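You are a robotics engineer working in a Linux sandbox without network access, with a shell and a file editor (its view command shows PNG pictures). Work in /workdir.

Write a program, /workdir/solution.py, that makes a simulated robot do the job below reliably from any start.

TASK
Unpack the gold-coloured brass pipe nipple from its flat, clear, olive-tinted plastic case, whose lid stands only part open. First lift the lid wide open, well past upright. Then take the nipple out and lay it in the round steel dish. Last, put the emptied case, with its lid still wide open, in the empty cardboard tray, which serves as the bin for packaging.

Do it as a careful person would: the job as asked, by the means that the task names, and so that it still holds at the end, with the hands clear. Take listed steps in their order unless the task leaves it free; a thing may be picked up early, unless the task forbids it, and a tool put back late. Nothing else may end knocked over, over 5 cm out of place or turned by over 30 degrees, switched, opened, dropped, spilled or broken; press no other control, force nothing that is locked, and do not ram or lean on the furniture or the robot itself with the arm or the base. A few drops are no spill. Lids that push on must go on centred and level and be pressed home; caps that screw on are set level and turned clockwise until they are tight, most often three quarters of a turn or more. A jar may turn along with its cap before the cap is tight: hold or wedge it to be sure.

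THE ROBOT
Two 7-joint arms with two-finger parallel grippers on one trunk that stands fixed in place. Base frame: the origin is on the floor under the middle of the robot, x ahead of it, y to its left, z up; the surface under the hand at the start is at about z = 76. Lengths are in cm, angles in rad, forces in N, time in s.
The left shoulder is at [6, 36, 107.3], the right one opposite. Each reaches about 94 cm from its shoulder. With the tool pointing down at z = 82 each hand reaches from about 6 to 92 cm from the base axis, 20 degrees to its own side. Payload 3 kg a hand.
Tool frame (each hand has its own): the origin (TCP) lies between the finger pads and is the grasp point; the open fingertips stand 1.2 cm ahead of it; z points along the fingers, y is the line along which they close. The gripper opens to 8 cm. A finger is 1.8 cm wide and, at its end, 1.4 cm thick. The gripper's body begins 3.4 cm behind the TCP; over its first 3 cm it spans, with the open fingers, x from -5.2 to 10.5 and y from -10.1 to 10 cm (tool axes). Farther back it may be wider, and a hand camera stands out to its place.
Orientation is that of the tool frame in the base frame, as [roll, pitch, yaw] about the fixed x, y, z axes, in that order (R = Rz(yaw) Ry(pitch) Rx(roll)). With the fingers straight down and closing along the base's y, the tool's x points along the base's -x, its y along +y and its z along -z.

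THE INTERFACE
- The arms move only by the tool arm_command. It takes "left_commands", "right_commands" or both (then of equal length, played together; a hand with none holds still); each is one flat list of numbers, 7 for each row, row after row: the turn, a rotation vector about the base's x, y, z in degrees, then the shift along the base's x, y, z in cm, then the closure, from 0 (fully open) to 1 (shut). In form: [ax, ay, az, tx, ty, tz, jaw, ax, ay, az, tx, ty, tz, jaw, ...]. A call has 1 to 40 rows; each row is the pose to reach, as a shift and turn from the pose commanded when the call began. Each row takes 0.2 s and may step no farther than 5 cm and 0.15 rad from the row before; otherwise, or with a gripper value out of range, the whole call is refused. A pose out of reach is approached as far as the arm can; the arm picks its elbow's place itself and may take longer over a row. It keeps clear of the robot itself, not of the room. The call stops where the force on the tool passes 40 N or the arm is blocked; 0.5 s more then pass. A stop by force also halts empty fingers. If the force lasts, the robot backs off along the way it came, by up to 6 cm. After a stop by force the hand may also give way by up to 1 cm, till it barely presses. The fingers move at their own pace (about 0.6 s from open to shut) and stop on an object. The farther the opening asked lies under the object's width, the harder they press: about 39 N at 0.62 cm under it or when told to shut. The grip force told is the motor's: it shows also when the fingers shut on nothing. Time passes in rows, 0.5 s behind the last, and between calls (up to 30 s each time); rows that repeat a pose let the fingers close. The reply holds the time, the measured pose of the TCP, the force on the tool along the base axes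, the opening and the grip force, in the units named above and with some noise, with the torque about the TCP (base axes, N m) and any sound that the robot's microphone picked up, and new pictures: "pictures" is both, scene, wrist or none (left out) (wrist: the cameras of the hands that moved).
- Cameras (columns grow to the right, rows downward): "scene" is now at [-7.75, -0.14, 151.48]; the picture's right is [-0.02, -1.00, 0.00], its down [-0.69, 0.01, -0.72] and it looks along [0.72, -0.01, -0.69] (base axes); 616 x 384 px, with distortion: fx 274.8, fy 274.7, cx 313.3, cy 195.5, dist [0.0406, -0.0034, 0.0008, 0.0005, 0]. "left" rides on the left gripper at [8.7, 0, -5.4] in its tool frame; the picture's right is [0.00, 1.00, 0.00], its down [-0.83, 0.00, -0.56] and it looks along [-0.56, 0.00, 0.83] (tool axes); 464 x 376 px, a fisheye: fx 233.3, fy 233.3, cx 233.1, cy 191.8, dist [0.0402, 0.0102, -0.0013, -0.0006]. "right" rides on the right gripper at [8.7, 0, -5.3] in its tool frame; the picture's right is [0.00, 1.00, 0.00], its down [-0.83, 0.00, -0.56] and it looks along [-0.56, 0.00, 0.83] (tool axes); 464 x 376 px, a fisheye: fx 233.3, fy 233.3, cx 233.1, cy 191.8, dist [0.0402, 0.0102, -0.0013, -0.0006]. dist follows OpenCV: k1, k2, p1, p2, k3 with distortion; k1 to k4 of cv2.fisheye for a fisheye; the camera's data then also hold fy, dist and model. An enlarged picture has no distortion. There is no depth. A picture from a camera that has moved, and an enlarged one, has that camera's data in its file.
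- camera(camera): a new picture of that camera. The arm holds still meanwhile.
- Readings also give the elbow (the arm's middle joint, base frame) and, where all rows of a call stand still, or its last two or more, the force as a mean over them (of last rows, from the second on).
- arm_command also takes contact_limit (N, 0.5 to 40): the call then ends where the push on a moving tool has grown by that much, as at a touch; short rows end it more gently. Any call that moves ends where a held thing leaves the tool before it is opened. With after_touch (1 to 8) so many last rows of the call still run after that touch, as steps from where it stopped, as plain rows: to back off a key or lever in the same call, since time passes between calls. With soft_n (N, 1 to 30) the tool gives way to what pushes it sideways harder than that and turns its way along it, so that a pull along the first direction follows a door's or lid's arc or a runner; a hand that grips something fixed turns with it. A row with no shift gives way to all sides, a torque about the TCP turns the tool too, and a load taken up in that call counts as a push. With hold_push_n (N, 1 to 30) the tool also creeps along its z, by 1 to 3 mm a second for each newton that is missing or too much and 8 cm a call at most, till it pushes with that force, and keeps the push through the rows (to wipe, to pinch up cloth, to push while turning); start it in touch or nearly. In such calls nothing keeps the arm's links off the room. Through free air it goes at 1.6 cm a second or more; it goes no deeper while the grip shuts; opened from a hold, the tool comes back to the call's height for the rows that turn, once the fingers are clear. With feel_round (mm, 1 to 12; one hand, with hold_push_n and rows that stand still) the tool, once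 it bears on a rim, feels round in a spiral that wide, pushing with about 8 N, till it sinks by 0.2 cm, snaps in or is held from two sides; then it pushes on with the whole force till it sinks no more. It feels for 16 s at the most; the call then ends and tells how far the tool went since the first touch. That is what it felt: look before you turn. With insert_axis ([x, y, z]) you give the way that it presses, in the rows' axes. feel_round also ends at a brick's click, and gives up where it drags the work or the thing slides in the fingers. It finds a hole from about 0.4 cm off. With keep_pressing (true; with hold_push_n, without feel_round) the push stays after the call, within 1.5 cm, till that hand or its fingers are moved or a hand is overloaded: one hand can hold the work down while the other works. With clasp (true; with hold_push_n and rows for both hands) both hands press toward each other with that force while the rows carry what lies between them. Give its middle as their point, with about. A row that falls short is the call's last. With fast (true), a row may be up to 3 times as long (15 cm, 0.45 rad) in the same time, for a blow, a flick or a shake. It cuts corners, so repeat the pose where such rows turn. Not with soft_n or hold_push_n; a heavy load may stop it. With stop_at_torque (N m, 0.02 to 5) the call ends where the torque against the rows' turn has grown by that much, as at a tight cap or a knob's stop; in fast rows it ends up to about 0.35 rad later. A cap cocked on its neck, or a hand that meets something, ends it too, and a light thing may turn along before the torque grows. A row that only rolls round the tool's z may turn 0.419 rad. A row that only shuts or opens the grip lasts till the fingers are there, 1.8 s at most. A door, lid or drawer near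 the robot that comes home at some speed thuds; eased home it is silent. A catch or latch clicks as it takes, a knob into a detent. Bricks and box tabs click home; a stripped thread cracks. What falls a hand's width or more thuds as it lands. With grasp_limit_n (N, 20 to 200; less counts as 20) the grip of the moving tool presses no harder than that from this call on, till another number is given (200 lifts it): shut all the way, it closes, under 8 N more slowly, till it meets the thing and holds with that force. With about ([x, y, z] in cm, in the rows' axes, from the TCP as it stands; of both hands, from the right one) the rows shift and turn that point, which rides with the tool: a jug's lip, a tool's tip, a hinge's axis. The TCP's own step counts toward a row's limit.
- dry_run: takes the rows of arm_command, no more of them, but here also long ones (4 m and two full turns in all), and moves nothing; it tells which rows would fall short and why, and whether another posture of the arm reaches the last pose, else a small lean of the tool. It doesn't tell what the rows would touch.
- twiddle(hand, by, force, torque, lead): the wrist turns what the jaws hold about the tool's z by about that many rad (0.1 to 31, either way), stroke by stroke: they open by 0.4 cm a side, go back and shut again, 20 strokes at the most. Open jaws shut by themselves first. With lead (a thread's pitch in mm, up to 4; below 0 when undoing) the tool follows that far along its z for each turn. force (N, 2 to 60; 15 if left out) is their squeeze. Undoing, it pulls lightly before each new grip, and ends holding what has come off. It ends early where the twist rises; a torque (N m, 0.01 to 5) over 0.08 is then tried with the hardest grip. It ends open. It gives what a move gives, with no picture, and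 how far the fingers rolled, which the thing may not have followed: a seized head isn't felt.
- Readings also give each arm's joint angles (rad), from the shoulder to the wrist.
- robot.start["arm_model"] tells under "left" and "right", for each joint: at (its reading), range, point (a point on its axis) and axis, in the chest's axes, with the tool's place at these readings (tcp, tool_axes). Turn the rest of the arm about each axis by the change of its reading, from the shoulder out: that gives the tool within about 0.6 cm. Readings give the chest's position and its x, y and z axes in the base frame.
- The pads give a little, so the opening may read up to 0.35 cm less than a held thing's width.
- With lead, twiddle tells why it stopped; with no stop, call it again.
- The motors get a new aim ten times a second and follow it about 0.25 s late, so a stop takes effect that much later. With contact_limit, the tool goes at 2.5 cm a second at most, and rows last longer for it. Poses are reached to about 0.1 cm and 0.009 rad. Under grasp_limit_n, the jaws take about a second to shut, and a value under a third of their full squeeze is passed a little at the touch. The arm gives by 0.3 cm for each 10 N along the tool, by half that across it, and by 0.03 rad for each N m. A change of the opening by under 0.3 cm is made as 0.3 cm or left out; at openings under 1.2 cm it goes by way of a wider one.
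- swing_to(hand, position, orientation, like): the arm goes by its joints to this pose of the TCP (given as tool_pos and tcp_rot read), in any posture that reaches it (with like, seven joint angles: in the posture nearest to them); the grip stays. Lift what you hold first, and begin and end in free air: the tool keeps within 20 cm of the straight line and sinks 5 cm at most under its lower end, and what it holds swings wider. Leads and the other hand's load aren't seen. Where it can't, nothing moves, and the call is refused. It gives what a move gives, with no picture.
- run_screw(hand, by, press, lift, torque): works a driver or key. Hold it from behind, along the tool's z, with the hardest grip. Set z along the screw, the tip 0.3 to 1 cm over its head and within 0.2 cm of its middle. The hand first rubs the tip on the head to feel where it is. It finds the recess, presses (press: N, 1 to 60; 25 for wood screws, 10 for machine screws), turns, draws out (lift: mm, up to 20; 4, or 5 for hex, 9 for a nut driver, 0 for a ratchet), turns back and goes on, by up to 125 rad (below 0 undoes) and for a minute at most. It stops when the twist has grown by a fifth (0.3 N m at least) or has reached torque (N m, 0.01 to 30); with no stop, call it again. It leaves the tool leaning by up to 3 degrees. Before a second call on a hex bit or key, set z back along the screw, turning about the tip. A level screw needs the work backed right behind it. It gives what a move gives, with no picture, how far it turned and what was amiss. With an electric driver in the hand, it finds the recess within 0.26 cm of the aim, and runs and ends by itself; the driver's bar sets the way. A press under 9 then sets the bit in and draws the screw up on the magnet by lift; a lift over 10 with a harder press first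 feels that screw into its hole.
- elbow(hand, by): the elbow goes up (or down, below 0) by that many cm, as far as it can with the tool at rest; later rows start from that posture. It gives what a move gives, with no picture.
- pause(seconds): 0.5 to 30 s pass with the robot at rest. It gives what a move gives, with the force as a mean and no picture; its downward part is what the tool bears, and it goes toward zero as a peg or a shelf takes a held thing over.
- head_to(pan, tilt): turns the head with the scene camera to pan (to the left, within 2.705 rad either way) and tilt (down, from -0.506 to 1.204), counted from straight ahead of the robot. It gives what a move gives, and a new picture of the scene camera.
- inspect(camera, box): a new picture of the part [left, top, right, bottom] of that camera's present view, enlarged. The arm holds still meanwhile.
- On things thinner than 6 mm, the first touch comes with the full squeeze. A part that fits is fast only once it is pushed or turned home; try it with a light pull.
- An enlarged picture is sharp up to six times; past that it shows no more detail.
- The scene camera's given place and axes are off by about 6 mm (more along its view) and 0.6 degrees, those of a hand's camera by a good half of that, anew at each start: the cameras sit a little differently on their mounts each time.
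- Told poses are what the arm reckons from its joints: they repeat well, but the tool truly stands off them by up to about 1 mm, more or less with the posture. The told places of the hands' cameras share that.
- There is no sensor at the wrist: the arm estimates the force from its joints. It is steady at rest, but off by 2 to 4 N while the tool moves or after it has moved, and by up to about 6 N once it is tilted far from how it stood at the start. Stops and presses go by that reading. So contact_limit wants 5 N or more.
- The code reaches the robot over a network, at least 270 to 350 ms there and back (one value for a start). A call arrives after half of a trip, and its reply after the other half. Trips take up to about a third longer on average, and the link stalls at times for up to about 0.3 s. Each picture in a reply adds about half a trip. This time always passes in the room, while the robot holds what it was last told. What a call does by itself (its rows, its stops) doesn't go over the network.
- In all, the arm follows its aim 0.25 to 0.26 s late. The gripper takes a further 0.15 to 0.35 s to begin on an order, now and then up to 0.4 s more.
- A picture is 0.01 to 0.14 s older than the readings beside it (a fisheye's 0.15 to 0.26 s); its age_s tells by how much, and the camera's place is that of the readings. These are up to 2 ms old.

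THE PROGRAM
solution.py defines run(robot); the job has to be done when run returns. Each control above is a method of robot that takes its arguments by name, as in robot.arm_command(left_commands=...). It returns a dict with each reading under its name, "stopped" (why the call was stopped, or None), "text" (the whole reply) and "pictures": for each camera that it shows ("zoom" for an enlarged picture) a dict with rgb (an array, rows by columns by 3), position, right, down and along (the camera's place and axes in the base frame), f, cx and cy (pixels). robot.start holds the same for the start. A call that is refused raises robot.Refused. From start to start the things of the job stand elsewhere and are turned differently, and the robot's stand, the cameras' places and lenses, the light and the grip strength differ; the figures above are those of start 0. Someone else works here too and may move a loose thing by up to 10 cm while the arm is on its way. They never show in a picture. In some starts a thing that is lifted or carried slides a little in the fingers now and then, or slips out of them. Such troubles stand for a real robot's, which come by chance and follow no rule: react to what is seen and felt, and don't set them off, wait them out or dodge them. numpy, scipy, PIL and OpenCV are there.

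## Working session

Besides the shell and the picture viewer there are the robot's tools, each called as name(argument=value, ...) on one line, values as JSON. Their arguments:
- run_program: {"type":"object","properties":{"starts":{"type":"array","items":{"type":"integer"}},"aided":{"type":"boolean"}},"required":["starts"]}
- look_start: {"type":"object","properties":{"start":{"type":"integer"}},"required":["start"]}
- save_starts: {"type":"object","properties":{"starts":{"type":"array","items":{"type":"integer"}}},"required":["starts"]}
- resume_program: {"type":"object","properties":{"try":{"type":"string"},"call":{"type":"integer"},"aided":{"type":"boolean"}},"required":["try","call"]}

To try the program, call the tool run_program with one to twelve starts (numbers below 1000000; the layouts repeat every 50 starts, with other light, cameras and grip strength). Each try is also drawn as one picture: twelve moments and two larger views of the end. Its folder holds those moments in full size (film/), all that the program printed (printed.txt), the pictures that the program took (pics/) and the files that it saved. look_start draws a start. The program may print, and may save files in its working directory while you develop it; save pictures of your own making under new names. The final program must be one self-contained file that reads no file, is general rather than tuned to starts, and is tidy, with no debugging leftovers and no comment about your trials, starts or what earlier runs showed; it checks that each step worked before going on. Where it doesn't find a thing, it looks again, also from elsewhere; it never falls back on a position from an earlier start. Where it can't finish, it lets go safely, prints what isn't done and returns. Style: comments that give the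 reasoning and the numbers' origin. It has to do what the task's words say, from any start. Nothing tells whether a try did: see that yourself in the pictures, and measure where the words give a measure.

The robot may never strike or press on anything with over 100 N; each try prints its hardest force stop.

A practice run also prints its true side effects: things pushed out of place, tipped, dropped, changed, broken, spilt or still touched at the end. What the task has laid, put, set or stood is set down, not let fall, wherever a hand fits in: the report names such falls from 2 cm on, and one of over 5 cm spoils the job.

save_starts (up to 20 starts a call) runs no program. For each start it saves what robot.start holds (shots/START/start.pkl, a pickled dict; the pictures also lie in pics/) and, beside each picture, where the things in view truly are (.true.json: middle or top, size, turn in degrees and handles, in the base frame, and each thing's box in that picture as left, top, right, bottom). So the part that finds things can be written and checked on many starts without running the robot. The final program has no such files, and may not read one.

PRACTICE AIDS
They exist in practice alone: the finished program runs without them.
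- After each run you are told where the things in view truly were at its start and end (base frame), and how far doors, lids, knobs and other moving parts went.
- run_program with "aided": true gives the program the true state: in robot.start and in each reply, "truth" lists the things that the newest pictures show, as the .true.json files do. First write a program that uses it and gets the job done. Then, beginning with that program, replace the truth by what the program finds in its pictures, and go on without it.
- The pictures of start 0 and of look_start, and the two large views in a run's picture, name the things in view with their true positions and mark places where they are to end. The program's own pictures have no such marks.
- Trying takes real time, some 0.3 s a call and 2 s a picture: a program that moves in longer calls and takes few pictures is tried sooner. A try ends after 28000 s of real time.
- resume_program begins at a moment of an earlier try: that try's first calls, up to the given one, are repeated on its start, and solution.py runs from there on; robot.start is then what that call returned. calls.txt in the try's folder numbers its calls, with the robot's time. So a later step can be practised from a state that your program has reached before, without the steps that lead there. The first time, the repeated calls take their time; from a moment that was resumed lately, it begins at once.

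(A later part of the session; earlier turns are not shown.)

run_program(starts=[119,121,122,123,125], aided=true)

```text
start 119: the program ran to its end; ended at 169 s after 80 calls; force stops 0; side effects: none; picture: runs/020_start119/film.png
truly, at the start (base frame, cm): clear pliers case lid middle [58.3, -5.0, 81.6], turned to 71.0 degrees (shut 0.0, open 170.0); pipe nipple middle [56.7, -5.1, 77.4], turned -90.0 degrees; dish top [50.1, 20.7, 77.4], turned 56.0 degrees; clear pliers case middle [54.8, -5.4, 76.7], turned -180.0 degrees; sold tray top [55.0, -38.0, 76.5], turned 0.0 degrees; sold tray middle [55.0, -38.0, 78.9], turned 0.0 degrees; steel parts dish middle [50.1, 20.7, 78.1], turned 56.0 degrees; lot ticket middle [73.0, -33.0, 76.0], turned -90.0 degrees; steel bench block middle [72.0, 25.0, 77.1], turned -90.0 degrees; steel flat bar middle [50.0, -62.0, 76.4], turned -90.0 degrees; oily rag middle [71.9, -58.3, 76.1], its own corners [[60.1, -46.3, 76.1], [60.0, -70.1, 76.1], [83.3, -70.6, 76.1], [84.0, -46.6, 76.1]], 100% lying open; wire brush middle [80.0, 12.0, 78.0], turned 0.0 degrees; loose impact socket middle [71.0, 39.0, 78.8], turned -90.0 degrees; machinist riser block middle [83.0, 25.0, 77.1], turned -90.0 degrees; rubber stamp middle [91.0, -28.0, 79.9], turned -90.0 degrees; ink pad middle [92.0, -41.0, 76.8], turned -90.0 degrees
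truly, at the end (base frame, cm): clear pliers case lid middle [59.4, -38.1, 77.9], turned to 170.0 degrees (shut 0.0, open 170.0); pipe nipple middle [49.9, 20.6, 78.6], turned -137.0 degrees; dish top [50.1, 20.7, 77.4], turned 57.0 degrees; clear pliers case middle [51.1, -38.4, 77.2], turned 179.0 degrees; sold tray top [55.0, -38.0, 76.5], turned 0.0 degrees; sold tray middle [55.0, -38.0, 78.8], turned 0.0 degrees; loose impact socket middle [71.0, 39.0, 78.8], turned -90.0 degrees; steel parts dish middle [50.1, 20.7, 78.1], turned 57.0 degrees; steel flat bar middle [50.0, -62.0, 76.4], turned -90.0 degrees; coin middle [68.0, -24.0, 76.1], turned -90.0 degrees; lot ticket middle [73.0, -33.0, 76.0], turned -90.0 degrees; steel bench block middle [72.0, 25.0, 77.1], turned -90.0 degrees; chrome socket middle [80.0, 39.0, 78.0], turned -90.0 degrees; oily rag middle [71.9, -58.3, 76.1], its own corners [[60.1, -46.3, 76.1], [60.0, -70.1, 76.1], [83.3, -70.6, 76.1], [84.0, -46.6, 76.1]], 100% lying open; flat screwdriver middle [79.5, 59.0, 77.6], turned 0.0 degrees; pliers handle middle [80.6, 50.3, 77.0], turned to 0.8 degrees (shut 0.0, open 32.0)
truly, parts that move: clear pliers case lid turns from 0 (shut) to 170 (open) degrees: 71 at the start, 71 to 170 on the way, 170 at the end; pliers handle turns from 0 (shut) to 32 (open) degrees: 0.8 at the start, 0.8 to 1.2 on the way, 0.8 at the end
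TEST drop nipple 0.6673112712114722 ir/runs/020_start119
While trying to lay the nipple in the dish: the nipple slipped from the fingers.
Done: the nipple lies in the dish and the open case in the tray.

start 121: the program ran to its end; ended at 169 s after 78 calls; force stops 0; side effects: none; picture: runs/020_start121/film.png
truly, at the start (base frame, cm): clear pliers case lid middle [58.3, 5.0, 81.6], turned to 71.0 degrees (shut 0.0, open 170.0); pipe nipple middle [56.7, 4.9, 77.4], turned -90.0 degrees; dish top [54.9, 44.0, 77.4], turned 75.0 degrees; clear pliers case middle [54.8, 4.6, 76.7], turned -180.0 degrees; sold tray top [55.0, -28.0, 76.5], turned 0.0 degrees; lot ticket middle [73.0, -23.0, 76.0], turned -90.0 degrees; sold tray middle [55.0, -28.0, 78.9], turned 0.0 degrees; steel parts dish middle [54.9, 44.0, 78.1], turned 75.0 degrees; rubber stamp middle [91.0, -18.0, 79.9], turned -90.0 degrees; steel bench block middle [72.0, 35.0, 77.1], turned -90.0 degrees; ink pad middle [92.0, -31.0, 76.8], turned -90.0 degrees; oily rag middle [71.9, -48.3, 76.1], its own corners [[60.1, -36.3, 76.1], [60.0, -60.1, 76.1], [83.3, -60.6, 76.1], [84.0, -36.6, 76.1]], 100% lying open; microfibre cloth middle [81.2, 1.8, 76.3], its own corners [[69.8, 13.6, 76.3], [69.3, -8.9, 76.3], [91.9, -9.5, 76.3], [92.4, 12.9, 76.4]], 100% lying open; loose impact socket middle [71.0, 49.0, 78.8], turned -90.0 degrees
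truly, at the end (base frame, cm): clear pliers case lid middle [58.9, -28.4, 77.9], turned to 170.0 degrees (shut 0.0, open 170.0); pipe nipple middle [54.9, 43.5, 78.6], turned -53.0 degrees; dish top [54.9, 44.0, 77.4], turned 75.0 degrees; clear pliers case middle [50.6, -28.7, 77.1], turned 179.0 degrees; sold tray top [55.0, -28.0, 76.5], turned 0.0 degrees; steel parts dish middle [54.9, 44.0, 78.1], turned 75.0 degrees; sold tray middle [55.0, -28.0, 78.8], turned 0.0 degrees; steel flat bar middle [50.0, -52.0, 76.4], turned -90.0 degrees; loose impact socket middle [71.0, 49.0, 78.8], turned -90.0 degrees; steel bench block middle [72.0, 35.0, 77.1], turned -90.0 degrees; oily rag middle [71.9, -48.3, 76.1], its own corners [[60.1, -36.3, 76.1], [60.0, -60.1, 76.1], [83.3, -60.6, 76.1], [84.0, -36.6, 76.1]], 100% lying open; oil sprayer trigger middle [67.3, -73.0, 98.5], turned to -0.0 degrees (shut 0.0, open 20.0); vice jaw middle [42.5, -71.0, 83.0], slid to 0.0 (shut 0.0, open 8.0); lot ticket middle [73.0, -23.0, 76.0], turned -90.0 degrees; chrome socket middle [80.0, 49.0, 78.0], turned -90.0 degrees; vice screw bar middle [35.1, -71.0, 80.6], turned to 0.0 degrees (shut 0.0, open 200.0)
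truly, parts that move: clear pliers case lid turns from 0 (shut) to 170 (open) degrees: 71 at the start, 71 to 170 on the way, 170 at the end; vice jaw slides from 0 (shut) to 80 (open) mm: 0 at the start, 0 to 0 on the way, 0 at the end; vice screw bar turns from 0 (shut) to 200 (open) degrees: 0 at the start, 0 to 0 on the way, 0 at the end; oil sprayer trigger turns from 0 (shut) to 20 (open) degrees: -0 at the start, -0 to -0 on the way, -0 at the end; pliers handle turns from 0 (shut) to 32 (open) degrees: 1.2 at the start, 0.8 to 1.2 on the way, 0.8 at the end
TEST drop nipple 0.7449304377971615 ir/runs/020_start121
While trying to lay the nipple in the dish: the nipple slipped from the fingers.
Done: the nipple lies in the dish and the open case in the tray.

start 122: the program ran to its end; ended at 227 s after 102 calls; force stops 0; side effects: g clear pliers case tipped; picture: runs/020_start122/film.png
truly, at the start (base frame, cm): clear pliers case lid middle [53.3, -5.0, 81.6], turned to 71.0 degrees (shut 0.0, open 170.0); pipe nipple middle [51.7, -5.1, 77.4], turned -90.0 degrees; dish top [50.5, 33.0, 77.4], turned 36.0 degrees; clear pliers case middle [49.8, -5.4, 76.7], turned -180.0 degrees; sold tray top [50.0, -38.0, 76.5], turned 0.0 degrees; sold tray middle [50.0, -38.0, 78.9], turned 0.0 degrees; lot ticket middle [68.0, -33.0, 76.0], turned -90.0 degrees; coin middle [63.0, -24.0, 76.1], turned -90.0 degrees; steel bench block middle [67.0, 25.0, 77.1], turned -90.0 degrees; wire brush middle [75.0, 12.0, 78.0], turned 0.0 degrees; steel parts dish middle [50.5, 33.0, 78.1], turned 36.0 degrees; machinist riser block middle [78.0, 25.0, 77.1], turned -90.0 degrees; rubber stamp middle [86.0, -28.0, 79.9], turned -90.0 degrees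; loose impact socket middle [66.0, 39.0, 78.8], turned -90.0 degrees; oily rag middle [66.9, -58.3, 76.1], its own corners [[55.1, -46.3, 76.1], [55.0, -70.1, 76.1], [78.3, -70.6, 76.1], [79.0, -46.6, 76.1]], 100% lying open; ink pad middle [87.0, -41.0, 76.8], turned -90.0 degrees
truly, at the end (base frame, cm): clear pliers case lid middle [47.7, -36.0, 76.8], turned to 138.4 degrees (shut 0.0, open 170.0); pipe nipple middle [50.7, 32.9, 78.6], turned -169.0 degrees; dish top [50.5, 33.0, 77.4], turned 36.0 degrees; clear pliers case middle [40.3, -34.0, 79.5], turned 162.0 degrees; sold tray top [46.9, -38.7, 76.4], turned -5.0 degrees; sold tray middle [46.8, -38.7, 78.8], turned -5.0 degrees; steel parts dish middle [50.5, 33.0, 78.1], turned 36.0 degrees; loose impact socket middle [66.0, 39.0, 78.8], turned -90.0 degrees; lot ticket middle [68.0, -33.0, 76.0], turned -90.0 degrees; coin middle [63.0, -24.0, 76.1], turned -90.0 degrees; steel bench block middle [67.0, 25.0, 77.1], turned -90.0 degrees; steel flat bar middle [45.0, -62.0, 76.4], turned -90.0 degrees; chrome socket middle [75.0, 39.0, 78.0], turned -90.0 degrees; oily rag middle [66.4, -58.3, 76.1], its own corners [[53.9, -46.9, 76.1], [55.0, -70.5, 76.1], [78.4, -70.0, 76.1], [77.9, -46.0, 76.1]], 100% lying open; flat screwdriver middle [74.5, 59.0, 77.6], turned 0.0 degrees; pliers handle middle [75.6, 50.3, 77.0], turned to 0.8 degrees (shut 0.0, open 32.0)
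truly, parts that move: clear pliers case lid turns from 0 (shut) to 170 (open) degrees: 71 at the start, 71 to 170 on the way, 138.4 at the end; pliers handle turns from 0 (shut) to 32 (open) degrees: 0.8 at the start, 0.8 to 1.2 on the way, 0.8 at the end
TEST drop nipple 0.7552936595542257 ir/runs/020_start122
While trying to lay the nipple in the dish: the nipple slipped from the fingers.
While trying to open the lid again: the left hand could not reach its goal.
While trying to open the lid again: the left hand could not reach its goal.
While trying to open the lid again: the left hand could not reach its goal.
While trying to open the lid again: the left hand could not reach its goal.
While trying to open the lid again: the left hand could not reach its goal.
Stopped: 5 attempts failed.
Not done: put the open case in the tray.

start 123: the program ran to its end; ended at 171 s after 80 calls; force stops 0; side effects: none; picture: runs/020_start123/film.png
truly, at the start (base frame, cm): clear pliers case lid middle [53.3, 5.0, 81.6], turned to 71.0 degrees (shut 0.0, open 170.0); pipe nipple middle [51.7, 4.9, 77.4], turned -90.0 degrees; dish top [48.2, 53.8, 77.4], turned 111.0 degrees; clear pliers case middle [49.8, 4.6, 76.7], turned -180.0 degrees; sold tray top [50.0, -28.0, 76.5], turned 0.0 degrees; steel bench block middle [67.0, 35.0, 77.1], turned -90.0 degrees; lot ticket middle [68.0, -23.0, 76.0], turned -90.0 degrees; loose impact socket middle [66.0, 49.0, 78.8], turned -90.0 degrees; wire brush middle [75.0, 22.0, 78.0], turned 0.0 degrees; microfibre cloth middle [76.2, 1.8, 76.3], its own corners [[64.8, 13.6, 76.3], [64.3, -8.8, 76.3], [86.9, -9.5, 76.3], [87.4, 12.9, 76.4]], 100% lying open; steel parts dish middle [48.2, 53.8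, 78.1], turned 111.0 degrees; rubber stamp middle [86.0, -18.0, 79.9], turned -90.0 degrees; machinist riser block middle [78.0, 35.0, 77.1], turned -90.0 degrees; sold tray middle [50.0, -28.0, 78.9], turned 0.0 degrees; chrome socket middle [75.0, 49.0, 78.0], turned -90.0 degrees; ink pad middle [87.0, -31.0, 76.8], turned -90.0 degrees
truly, at the end (base frame, cm): clear pliers case lid middle [53.6, -28.0, 77.9], turned to 169.9 degrees (shut 0.0, open 170.0); pipe nipple middle [48.3, 53.6, 78.6], turned -52.0 degrees; dish top [48.2, 53.8, 77.4], turned 111.0 degrees; clear pliers case middle [45.3, -28.3, 77.1], turned 179.0 degrees; sold tray top [50.0, -28.0, 76.5], turned 0.0 degrees; sold tray middle [50.0, -28.0, 78.8], turned 0.0 degrees; steel parts dish middle [48.2, 53.8, 78.1], turned 111.0 degrees; steel flat bar middle [45.0, -52.0, 76.4], turned -90.0 degrees; loose impact socket middle [66.0, 49.0, 78.8], turned -90.0 degrees; steel bench block middle [67.0, 35.0, 77.1], turned -90.0 degrees; oily rag middle [67.0, -48.3, 76.1], its own corners [[55.1, -36.3, 76.1], [55.0, -60.1, 76.1], [78.4, -60.6, 76.1], [79.0, -36.6, 76.1]], 100% lying open; oil sprayer trigger middle [62.3, -73.0, 98.5], turned to -0.0 degrees (shut 0.0, open 20.0); chrome socket middle [75.0, 49.0, 78.0], turned -90.0 degrees; lot ticket middle [68.0, -23.0, 76.0], turned -90.0 degrees; machinist riser block middle [78.0, 35.0, 77.1], turned -90.0 degrees; vice jaw middle [37.6, -71.0, 83.0], slid to 0.0 (shut 0.0, open 8.0)
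truly, parts that move: clear pliers case lid turns from 0 (shut) to 170 (open) degrees: 71 at the start, 71 to 170 on the way, 169.9 at the end; pliers handle turns from 0 (shut) to 32 (open) degrees: 0.8 at the start, 0.8 to 1.2 on the way, 0.8 at the end; vice jaw slides from 0 (shut) to 80 (open) mm: 0 at the start, 0 to 0 on the way, 0 at the end; oil sprayer trigger turns from 0 (shut) to 20 (open) degrees: -0 at the start, -0 to -0 on the way, -0 at the end; vice screw bar turns from 0 (shut) to 200 (open) degrees: 0 at the start, 0 to 0 on the way, 0 at the end
TEST drop nipple 0.787577751158385 ir/runs/020_start123
While trying to lay the nipple in the dish: the nipple slipped from the fingers.
Done: the nipple lies in the dish and the open case in the tray.

start 125: the program ran to its end; ended at 165 s after 80 calls; force stops 0; side effects: none; picture: runs/020_start125/film.png
truly, at the start (base frame, cm): clear pliers case lid middle [58.3, -5.0, 81.6], turned to 71.0 degrees (shut 0.0, open 170.0); pipe nipple middle [56.7, -5.1, 77.4], turned -90.0 degrees; dish top [54.3, 41.0, 77.4], turned 24.0 degrees; clear pliers case middle [54.8, -5.4, 76.7], turned -180.0 degrees; sold tray top [55.0, -38.0, 76.5], turned 0.0 degrees; steel bench block middle [72.0, 25.0, 77.1], turned -90.0 degrees; loose impact socket middle [71.0, 39.0, 78.8], turned -90.0 degrees; coin middle [68.0, -24.0, 76.1], turned -90.0 degrees; wire brush middle [80.0, 12.0, 78.0], turned 0.0 degrees; steel parts dish middle [54.3, 41.0, 78.1], turned 24.0 degrees; sold tray middle [55.0, -38.0, 78.9], turned 0.0 degrees; machinist riser block middle [83.0, 25.0, 77.1], turned -90.0 degrees; lot ticket middle [73.0, -33.0, 76.0], turned -90.0 degrees; chrome socket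 middle [80.0, 39.0, 78.0], turned -90.0 degrees; microfibre cloth middle [81.2, -8.2, 76.3], its own corners [[69.8, 3.6, 76.3], [69.3, -18.9, 76.3], [91.9, -19.5, 76.3], [92.4, 2.9, 76.4]], 100% lying open; rubber stamp middle [91.0, -28.0, 79.9], turned -90.0 degrees
truly, at the end (base frame, cm): clear pliers case lid middle [59.2, -38.3, 77.9], turned to 170.0 degrees (shut 0.0, open 170.0); pipe nipple middle [54.8, 40.9, 78.6], turned -27.0 degrees; dish top [54.3, 41.0, 77.4], turned 24.0 degrees; clear pliers case middle [51.0, -38.5, 77.2], turned 179.0 degrees; sold tray top [55.0, -38.0, 76.5], turned 0.0 degrees; sold tray middle [55.0, -38.0, 78.8], turned 0.0 degrees; steel parts dish middle [54.3, 41.0, 78.1], turned 24.0 degrees; loose impact socket middle [71.0, 39.0, 78.8], turned -90.0 degrees; steel flat bar middle [50.0, -62.0, 76.4], turned -90.0 degrees; lot ticket middle [73.0, -33.0, 76.0], turned -90.0 degrees; steel bench block middle [72.0, 25.0, 77.1], turned -90.0 degrees; chrome socket middle [80.0, 39.0, 78.0], turned -90.0 degrees; oily rag middle [71.9, -58.3, 76.1], its own corners [[60.1, -46.3, 76.1], [60.0, -70.1, 76.1], [83.3, -70.6, 76.1], [84.0, -46.6, 76.1]], 100% lying open; flat screwdriver middle [79.5, 59.0, 77.6], turned 0.0 degrees; pliers handle middle [80.6, 50.3, 77.0], turned to 0.8 degrees (shut 0.0, open 32.0); combination pliers middle [79.4, 52.6, 76.9], turned 0.0 degrees
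truly, parts that move: clear pliers case lid turns from 0 (shut) to 170 (open) degrees: 71 at the start, 71 to 170 on the way, 170 at the end; pliers handle turns from 0 (shut) to 32 (open) degrees: 0.8 at the start, 0.8 to 1.2 on the way, 0.8 at the end
TEST drop nipple 0.8073567818719172 ir/runs/020_start125
While trying to lay the nipple in the dish: the nipple slipped from the fingers.
Done: the nipple lies in the dish and the open case in the tray.
```

```bash
cd /workdir && awk '$1>115' runs/020_start122/trace.txt | head -40 | cut -c1-215; for s in 119 121 122 123 125; do echo "== $s"; awk '$1>75 && $1<105' runs/020_start$s/trace.txt | grep -v SEE| cut -c1-110; done
```

```text
117.2 right rows 16 lim None -> [53.66, 8.17, 98.05] yaw 0 op 8.01 F [1.1, -0.2, -0.3]  
117.2 SEE case fisheye eye [ 45.   8. 103.] spread 15 score 0.91 pose [ 54.1  -5.3   0.9 180. ] err [ 0.18 -0.29  0.91 11.2   0.  ] 0.4s
120.2 right rows 6 lim None -> [50.09, -5.38, 98.03] yaw 0 op 8.01 F [0.7, -0.1, 0.5]  
120.2 SEE case fisheye eye [ 42.  -6. 103.] spread 15 score 0.90 pose [ 53.9  -5.3   1.1 190.3] err [-0.04 -0.32  1.07 21.48  0.  ] 0.5s
124.2 right rows 11 lim None -> [48.51, -37.73, 97.96] yaw -0 op 8.01 F [-0.5, 1.1, 1.0]  
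124.2 SEE tray fisheye eye [ 40. -38. 103.] spread 15 score 0.90 pose [ 50.  -38.5 180.8] err [ 0.02 -0.53  0.82] 0.1s
124.2 SEE tray zoom eye [ -8.   0. 150.] spread 5 score 0.99 pose [ 48.6 -37.6  -0.6] err [-1.38  0.36 -0.58] 0.1s
129.7 right rows 17 lim None -> [49.74, -5.38, 90.04] yaw 91 op 1.51 F [0.5, -1.1, 0.4]  
129.7 SEE case fisheye eye [ 50. -14.  95.] spread 15 score 0.88 pose [ 54.3  -5.1   1.1 198.1] err [ 0.38 -0.1   1.06 29.33  0.  ] 0.6s
132.6 right rows 5 lim None -> [50.28, -5.16, 81.94] yaw 91 op 1.51 F [1.0, -0.2, -1.1]  
137.6 right rows 21 lim 7.0 -> [50.33, -5.19, 77.82] yaw 91 op 1.51 F [1.1, -0.6, 1.2] stopped in row 20 (right hand): the force on the tool changed by as much as was asked; the 
138.6 right rows 1 lim None -> [50.27, -5.19, 78.16] yaw 91 op 1.51 F [2.2, -1.0, 0.5]  
144.5 right rows 1 lim None -> [50.27, -5.19, 78.16] yaw 91 op 5.23 F [2.1, -1.2, 0.4]  
146.2 right rows 4 lim None -> [50.26, -5.19, 84.91] yaw 91 op 5.23 F [1.0, -1.4, -0.9]  
149.8 right rows 14 lim None -> [45.95, -38.63, 85.09] yaw 91 op 5.23 F [-0.5, -0.2, -2.1]  
149.8 SEE tray zoom eye [ -7.  -1. 150.] spread 15 score 0.93 pose [ 50.  -38.5 179.2] err [-0.04 -0.5  -0.78] 0.1s
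151.8 right rows 3 lim None -> [46.01, -38.4, 84.93] yaw 89 op 5.23 F [1.6, -1.3, -0.7]  
158.4 right rows 31 lim 7.0 -> [46.08, -38.4, 78.44] yaw 89 op 5.23 F [1.6, -2.2, 1.7] stopped in row 29 (right hand): the force on the tool changed by as much as was asked; the 
160.1 right rows 1 lim None -> [46.04, -38.39, 78.43] yaw 89 op 3.25 F [0.2, -1.4, 0.5]  
161.7 right rows 4 lim None -> [46.0, -38.45, 84.92] yaw 89 op 3.25 F [0.7, 0.0, 0.2]  
163.7 right rows 6 lim None -> [46.09, -38.35, 98.09] yaw 89 op 8.01 F [-0.1, -0.7, -0.5]  
163.7 SEE case fisheye eye [ 46. -47. 103.] spread 15 score 0.62 pose [ 43.9 -37.5 117.8 143.8] err [  0.24  -2.7  135.83   7.28   0.  ] 0.5s
168.6 right rows 15 lim None -> [46.04, -38.37, 97.92] yaw -1 op 8.01 F [0.1, -1.0, 0.0]  
168.6 SEE case fisheye eye [ 38. -38. 103.] spread 25 score 0.73 pose [ 43.4 -35.  162.3 135.3] err [  -0.27   -0.21 -179.67   -1.25    0.  ] 0.7s
170.8 right rows 1 lim None -> [46.03, -38.37, 97.93] yaw -1 op 8.01 F [-0.9, -0.6, 0.3]  
172.3 right rows 3 lim None -> [47.37, -36.23, 97.98] yaw -1 op 8.01 F [0.6, -1.6, 0.6]  
172.3 SEE case fisheye eye [ 39. -36. 103.] spread 15 score 0.72 pose [ 43.6 -35.  162.7 136.1] err [  -0.13   -0.2  -179.34   -0.44    0.  ] 0.6s
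179.7 right rows 27 lim None -> [42.04, -34.58, 91.07] yaw 163 op 0.0 F [-0.2, -1.1, 0.5]  
179.7 SEE case fisheye eye [ 50. -37.  96.] spread 15 score 0.59 pose [ 43.7 -34.4 163.3 136.5] err [   0.03    0.37 -178.65    0.      0.  ] 0.6s
184.8 right rows 16 lim None -> [47.49, -36.26, 97.97] yaw 73 op 0.0 F [1.4, -0.6, 0.2]  
184.8 SEE case fisheye eye [ 45. -44. 103.] spread 25 score 0.81 pose [ 45.  -32.1 254.9 153.8] err [  1.32   2.73 -87.12  17.28   0.  ] 0.8s
192.9 right rows 29 lim None -> [44.33, -34.49, 91.02] yaw -105 op 0.0 F [0.0, -0.4, 0.2]  
200.8 right rows 35 lim 10.5 -> [43.66, -37.24, 79.19] yaw -105 op 0.0 F [-0.1, 0.1, 1.8]  
202.3 right rows 3 lim None -> [43.62, -37.27, 85.04] yaw -105 op 0.0 F [0.6, -1.5, 0.2]  
207.6 right rows 22 lim None -> [50.01, -40.08, 105.01] yaw 0 op 7.96 F [0.0, -0.3, -0.8]  
212.0 left rows 21 lim None -> [46.41, -23.28, 104.92] yaw -0 op 7.98 F [-1.5, 1.7, -1.9]  
213.2 left rows 1 lim None -> [46.35, -23.27, 104.94] yaw -0 op 7.98 F [-1.6, 0.3, -0.9]  
214.4 left rows 5 lim None -> [46.35, -23.26, 105.04] yaw -0 op 7.98 F [0.2, -0.1, -1.3]  
215.4 left rows 1 lim None -> [46.34, -23.25, 105.03] yaw -0 op 7.98 F [0.6, -0.6, -1.4]  
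216.6 left rows 5 lim None -> [46.34, -23.25, 105.03] yaw -0 op 7.98 F [0.7, -0.5, -1.5]  
== 119
75.2 left rows 12 lim None -> [56.29, 7.26, 83.99] yaw -138 op 4.21 F [0.0, 0.1, 1.4]  
77.8 left rows 3 lim None -> [56.52, 7.39, 84.02] yaw -137 op 4.21 F [-0.5, 0.8, 0.5]  
82.8 left rows 21 lim 7.0 -> [56.51, 7.41, 78.8] yaw -137 op 4.21 F [0.3, 1.3, 0.1]  
84.5 left rows 2 lim None -> [56.5, 7.41, 78.8] yaw -137 op 3.4 F [0.3, 1.2, 0.2]  
87.3 left rows 8 lim 7.0 -> [56.61, 7.4, 77.24] yaw -137 op 3.4 F [-0.5, 0.3, 1.2] stopped in row 8 (left hand
88.3 left rows 1 lim None -> [56.49, 7.4, 77.42] yaw -137 op 3.4 F [0.2, 1.4, 0.8]  
89.8 left rows 1 lim None -> [56.49, 7.4, 77.42] yaw -137 op 2.53 F [0.4, 1.6, 0.8]  
91.4 left rows 4 lim None -> [56.54, 7.44, 83.49] yaw -137 op 2.53 F [-0.2, 0.6, -0.4]  
93.6 left rows 7 lim None -> [49.95, 20.57, 83.53] yaw -137 op 2.53 F [0.2, -0.3, 0.4]  
95.6 left rows 3 lim None -> [49.97, 20.77, 83.51] yaw -137 op 2.53 F [0.2, 0.4, 0.0]  
100.7 left rows 26 lim 7.0 -> [50.05, 20.78, 78.83] yaw -137 op 2.53 F [0.3, 1.5, 0.3] stopped in row 21 (left
102.0 left rows 1 lim None -> [50.05, 20.78, 78.83] yaw -137 op 4.53 F [0.4, 1.6, 0.5]  
103.6 left rows 4 lim None -> [49.99, 20.82, 85.0] yaw -137 op 4.53 F [-0.6, 1.4, 0.1]  
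== 121
76.5 left rows 13 lim None -> [49.45, 34.48, 84.04] yaw -146 op 7.97 F [0.6, 0.6, 1.3]  
78.7 left rows 3 lim None -> [49.59, 34.53, 84.0] yaw -143 op 7.97 F [-0.1, -0.2, 0.6]  
85.5 left rows 29 lim 7.0 -> [49.65, 34.48, 77.21] yaw -143 op 7.97 F [-0.5, 0.9, 0.3] stopped in row 29 (left
86.6 left rows 1 lim None -> [49.66, 34.5, 77.44] yaw -143 op 7.97 F [-2.0, 0.3, 0.1]  
88.5 left rows 1 lim None -> [49.56, 34.48, 77.46] yaw -143 op 7.75 F [-0.2, 1.4, -0.2]  
90.2 left rows 4 lim None -> [49.54, 34.51, 83.52] yaw -143 op 7.75 F [0.2, -1.0, -2.9]  
92.2 left rows 6 lim None -> [55.02, 43.98, 83.48] yaw -143 op 7.68 F [0.3, -0.8, -1.7]  
94.3 left rows 3 lim None -> [55.2, 43.82, 83.52] yaw -143 op 7.68 F [-0.5, -1.2, -1.8]  
99.2 left rows 26 lim 7.0 -> [55.22, 43.79, 79.01] yaw -143 op 7.68 F [-0.9, 0.0, 0.4] stopped in row 20 (left
100.8 left rows 1 lim None -> [55.22, 43.79, 79.01] yaw -143 op 8.01 F [-1.3, 0.0, 0.6]  
102.2 left rows 3 lim None -> [55.21, 43.83, 84.97] yaw -143 op 8.01 F [-0.7, 0.1, -1.2]  
104.3 left rows 6 lim None -> [55.26, 43.84, 98.05] yaw -143 op 8.01 F [-0.6, 0.9, 0.6]  
== 122
78.7 left rows 20 lim None -> [52.27, 18.07, 83.97] yaw 10 op 4.16 F [-1.0, 1.4, -0.8]  
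81.4 left rows 3 lim None -> [52.46, 17.89, 83.95] yaw 11 op 4.16 F [-0.5, 0.7, -1.1]  
86.6 left rows 21 lim 7.0 -> [52.53, 17.92, 78.91] yaw 11 op 4.16 F [-2.2, 1.3, 1.0]  
87.9 left rows 2 lim None -> [52.5, 17.92, 78.9] yaw 11 op 3.35 F [-1.8, 0.2, -0.4]  
90.7 left rows 9 lim 7.0 -> [52.48, 17.89, 77.25] yaw 11 op 3.35 F [-2.7, 1.4, 0.2] stopped in row 9 (left han
91.8 left rows 1 lim None -> [52.48, 17.9, 77.46] yaw 11 op 3.35 F [-0.2, 1.6, -2.8]  
93.2 left rows 1 lim None -> [52.47, 17.89, 77.45] yaw 11 op 2.57 F [-0.2, 1.3, -2.9]  
94.8 left rows 4 lim None -> [52.47, 17.89, 83.49] yaw 11 op 2.57 F [-0.4, 0.1, -0.8]  
97.2 left rows 8 lim None -> [50.45, 33.22, 83.51] yaw 11 op 2.57 F [-0.2, 0.3, -2.3]  
99.3 left rows 3 lim None -> [50.7, 33.01, 83.5] yaw 11 op 2.57 F [-3.1, 2.2, -1.8]  
104.4 left rows 26 lim 7.0 -> [50.76, 32.97, 78.84] yaw 11 op 2.57 F [0.0, 2.8, -0.8] stopped in row 21 (left 
== 123
77.0 left rows 13 lim None -> [42.2, 44.99, 84.0] yaw -145 op 7.97 F [0.8, 2.0, -0.1]  
79.2 left rows 3 lim None -> [42.45, 44.98, 83.98] yaw -142 op 7.97 F [0.8, 0.9, -0.8]  
86.0 left rows 29 lim 7.0 -> [42.45, 45.01, 77.27] yaw -142 op 7.97 F [0.3, 0.3, 0.4] stopped in row 29 (left 
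87.1 left rows 1 lim None -> [42.45, 45.0, 77.45] yaw -142 op 7.97 F [-0.1, 0.3, -0.5]  
89.0 left rows 1 lim None -> [42.41, 45.0, 77.46] yaw -142 op 7.74 F [-0.6, 0.6, 0.0]  
90.6 left rows 4 lim None -> [42.38, 44.98, 83.44] yaw -142 op 7.74 F [0.6, -0.2, -2.1]  
92.6 left rows 6 lim None -> [48.26, 53.83, 83.58] yaw -141 op 7.68 F [-0.1, 0.4, -1.4]  
94.6 left rows 3 lim None -> [48.35, 53.83, 83.53] yaw -141 op 7.68 F [-0.3, 0.7, -1.5]  
99.5 left rows 26 lim 7.0 -> [48.42, 53.83, 79.04] yaw -141 op 7.68 F [-0.3, 0.5, -0.2] stopped in row 20 (lef
101.0 left rows 1 lim None -> [48.42, 53.83, 79.03] yaw -141 op 8.0 F [-0.6, 0.3, -0.2]  
102.4 left rows 3 lim None -> [48.37, 53.8, 85.0] yaw -141 op 8.0 F [0.4, 0.2, -0.9]  
104.4 left rows 6 lim None -> [48.37, 53.77, 97.95] yaw -141 op 8.0 F [0.3, 0.7, -0.5]  
== 125
76.6 left rows 15 lim None -> [52.85, 25.69, 83.95] yaw -27 op 4.2 F [-0.6, 0.6, 0.3]  
79.2 left rows 3 lim None -> [52.7, 25.74, 84.06] yaw -26 op 4.2 F [-0.6, 0.9, 0.2]  
84.2 left rows 21 lim 7.0 -> [52.71, 25.74, 78.85] yaw -26 op 4.2 F [-0.1, 1.2, 1.1]  
85.4 left rows 2 lim None -> [52.7, 25.75, 78.86] yaw -26 op 3.4 F [0.4, 1.0, 0.5]  
88.0 left rows 8 lim 7.0 -> [52.65, 25.8, 77.19] yaw -26 op 3.4 F [0.1, 0.3, 1.4] stopped in row 8 (left hand)
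89.0 left rows 1 lim None -> [52.65, 25.79, 77.42] yaw -25 op 3.4 F [-0.6, 0.3, -0.6]  
90.3 left rows 1 lim None -> [52.68, 25.76, 77.45] yaw -26 op 2.55 F [-1.5, 0.4, -0.6]  
91.9 left rows 4 lim None -> [52.72, 25.73, 83.49] yaw -26 op 2.55 F [-0.9, -0.9, -0.9]  
94.1 left rows 7 lim None -> [53.9, 39.65, 83.45] yaw -26 op 2.55 F [-1.1, -0.7, -0.6]  
96.2 left rows 3 lim None -> [54.45, 40.93, 83.51] yaw -26 op 2.55 F [-1.1, 0.1, -1.0]  
101.4 left rows 26 lim 7.0 -> [54.48, 41.02, 78.84] yaw -26 op 2.55 F [-0.4, -0.9, 0.8] stopped in row 22 (lef
102.8 left rows 1 lim None -> [54.48, 41.01, 78.84] yaw -26 op 4.54 F [-0.6, 0.4, 0.4]  
104.4 left rows 4 lim None -> [54.44, 40.97, 84.9] yaw -26 op 4.54 F [-0.8, -0.7, -1.1]  
```

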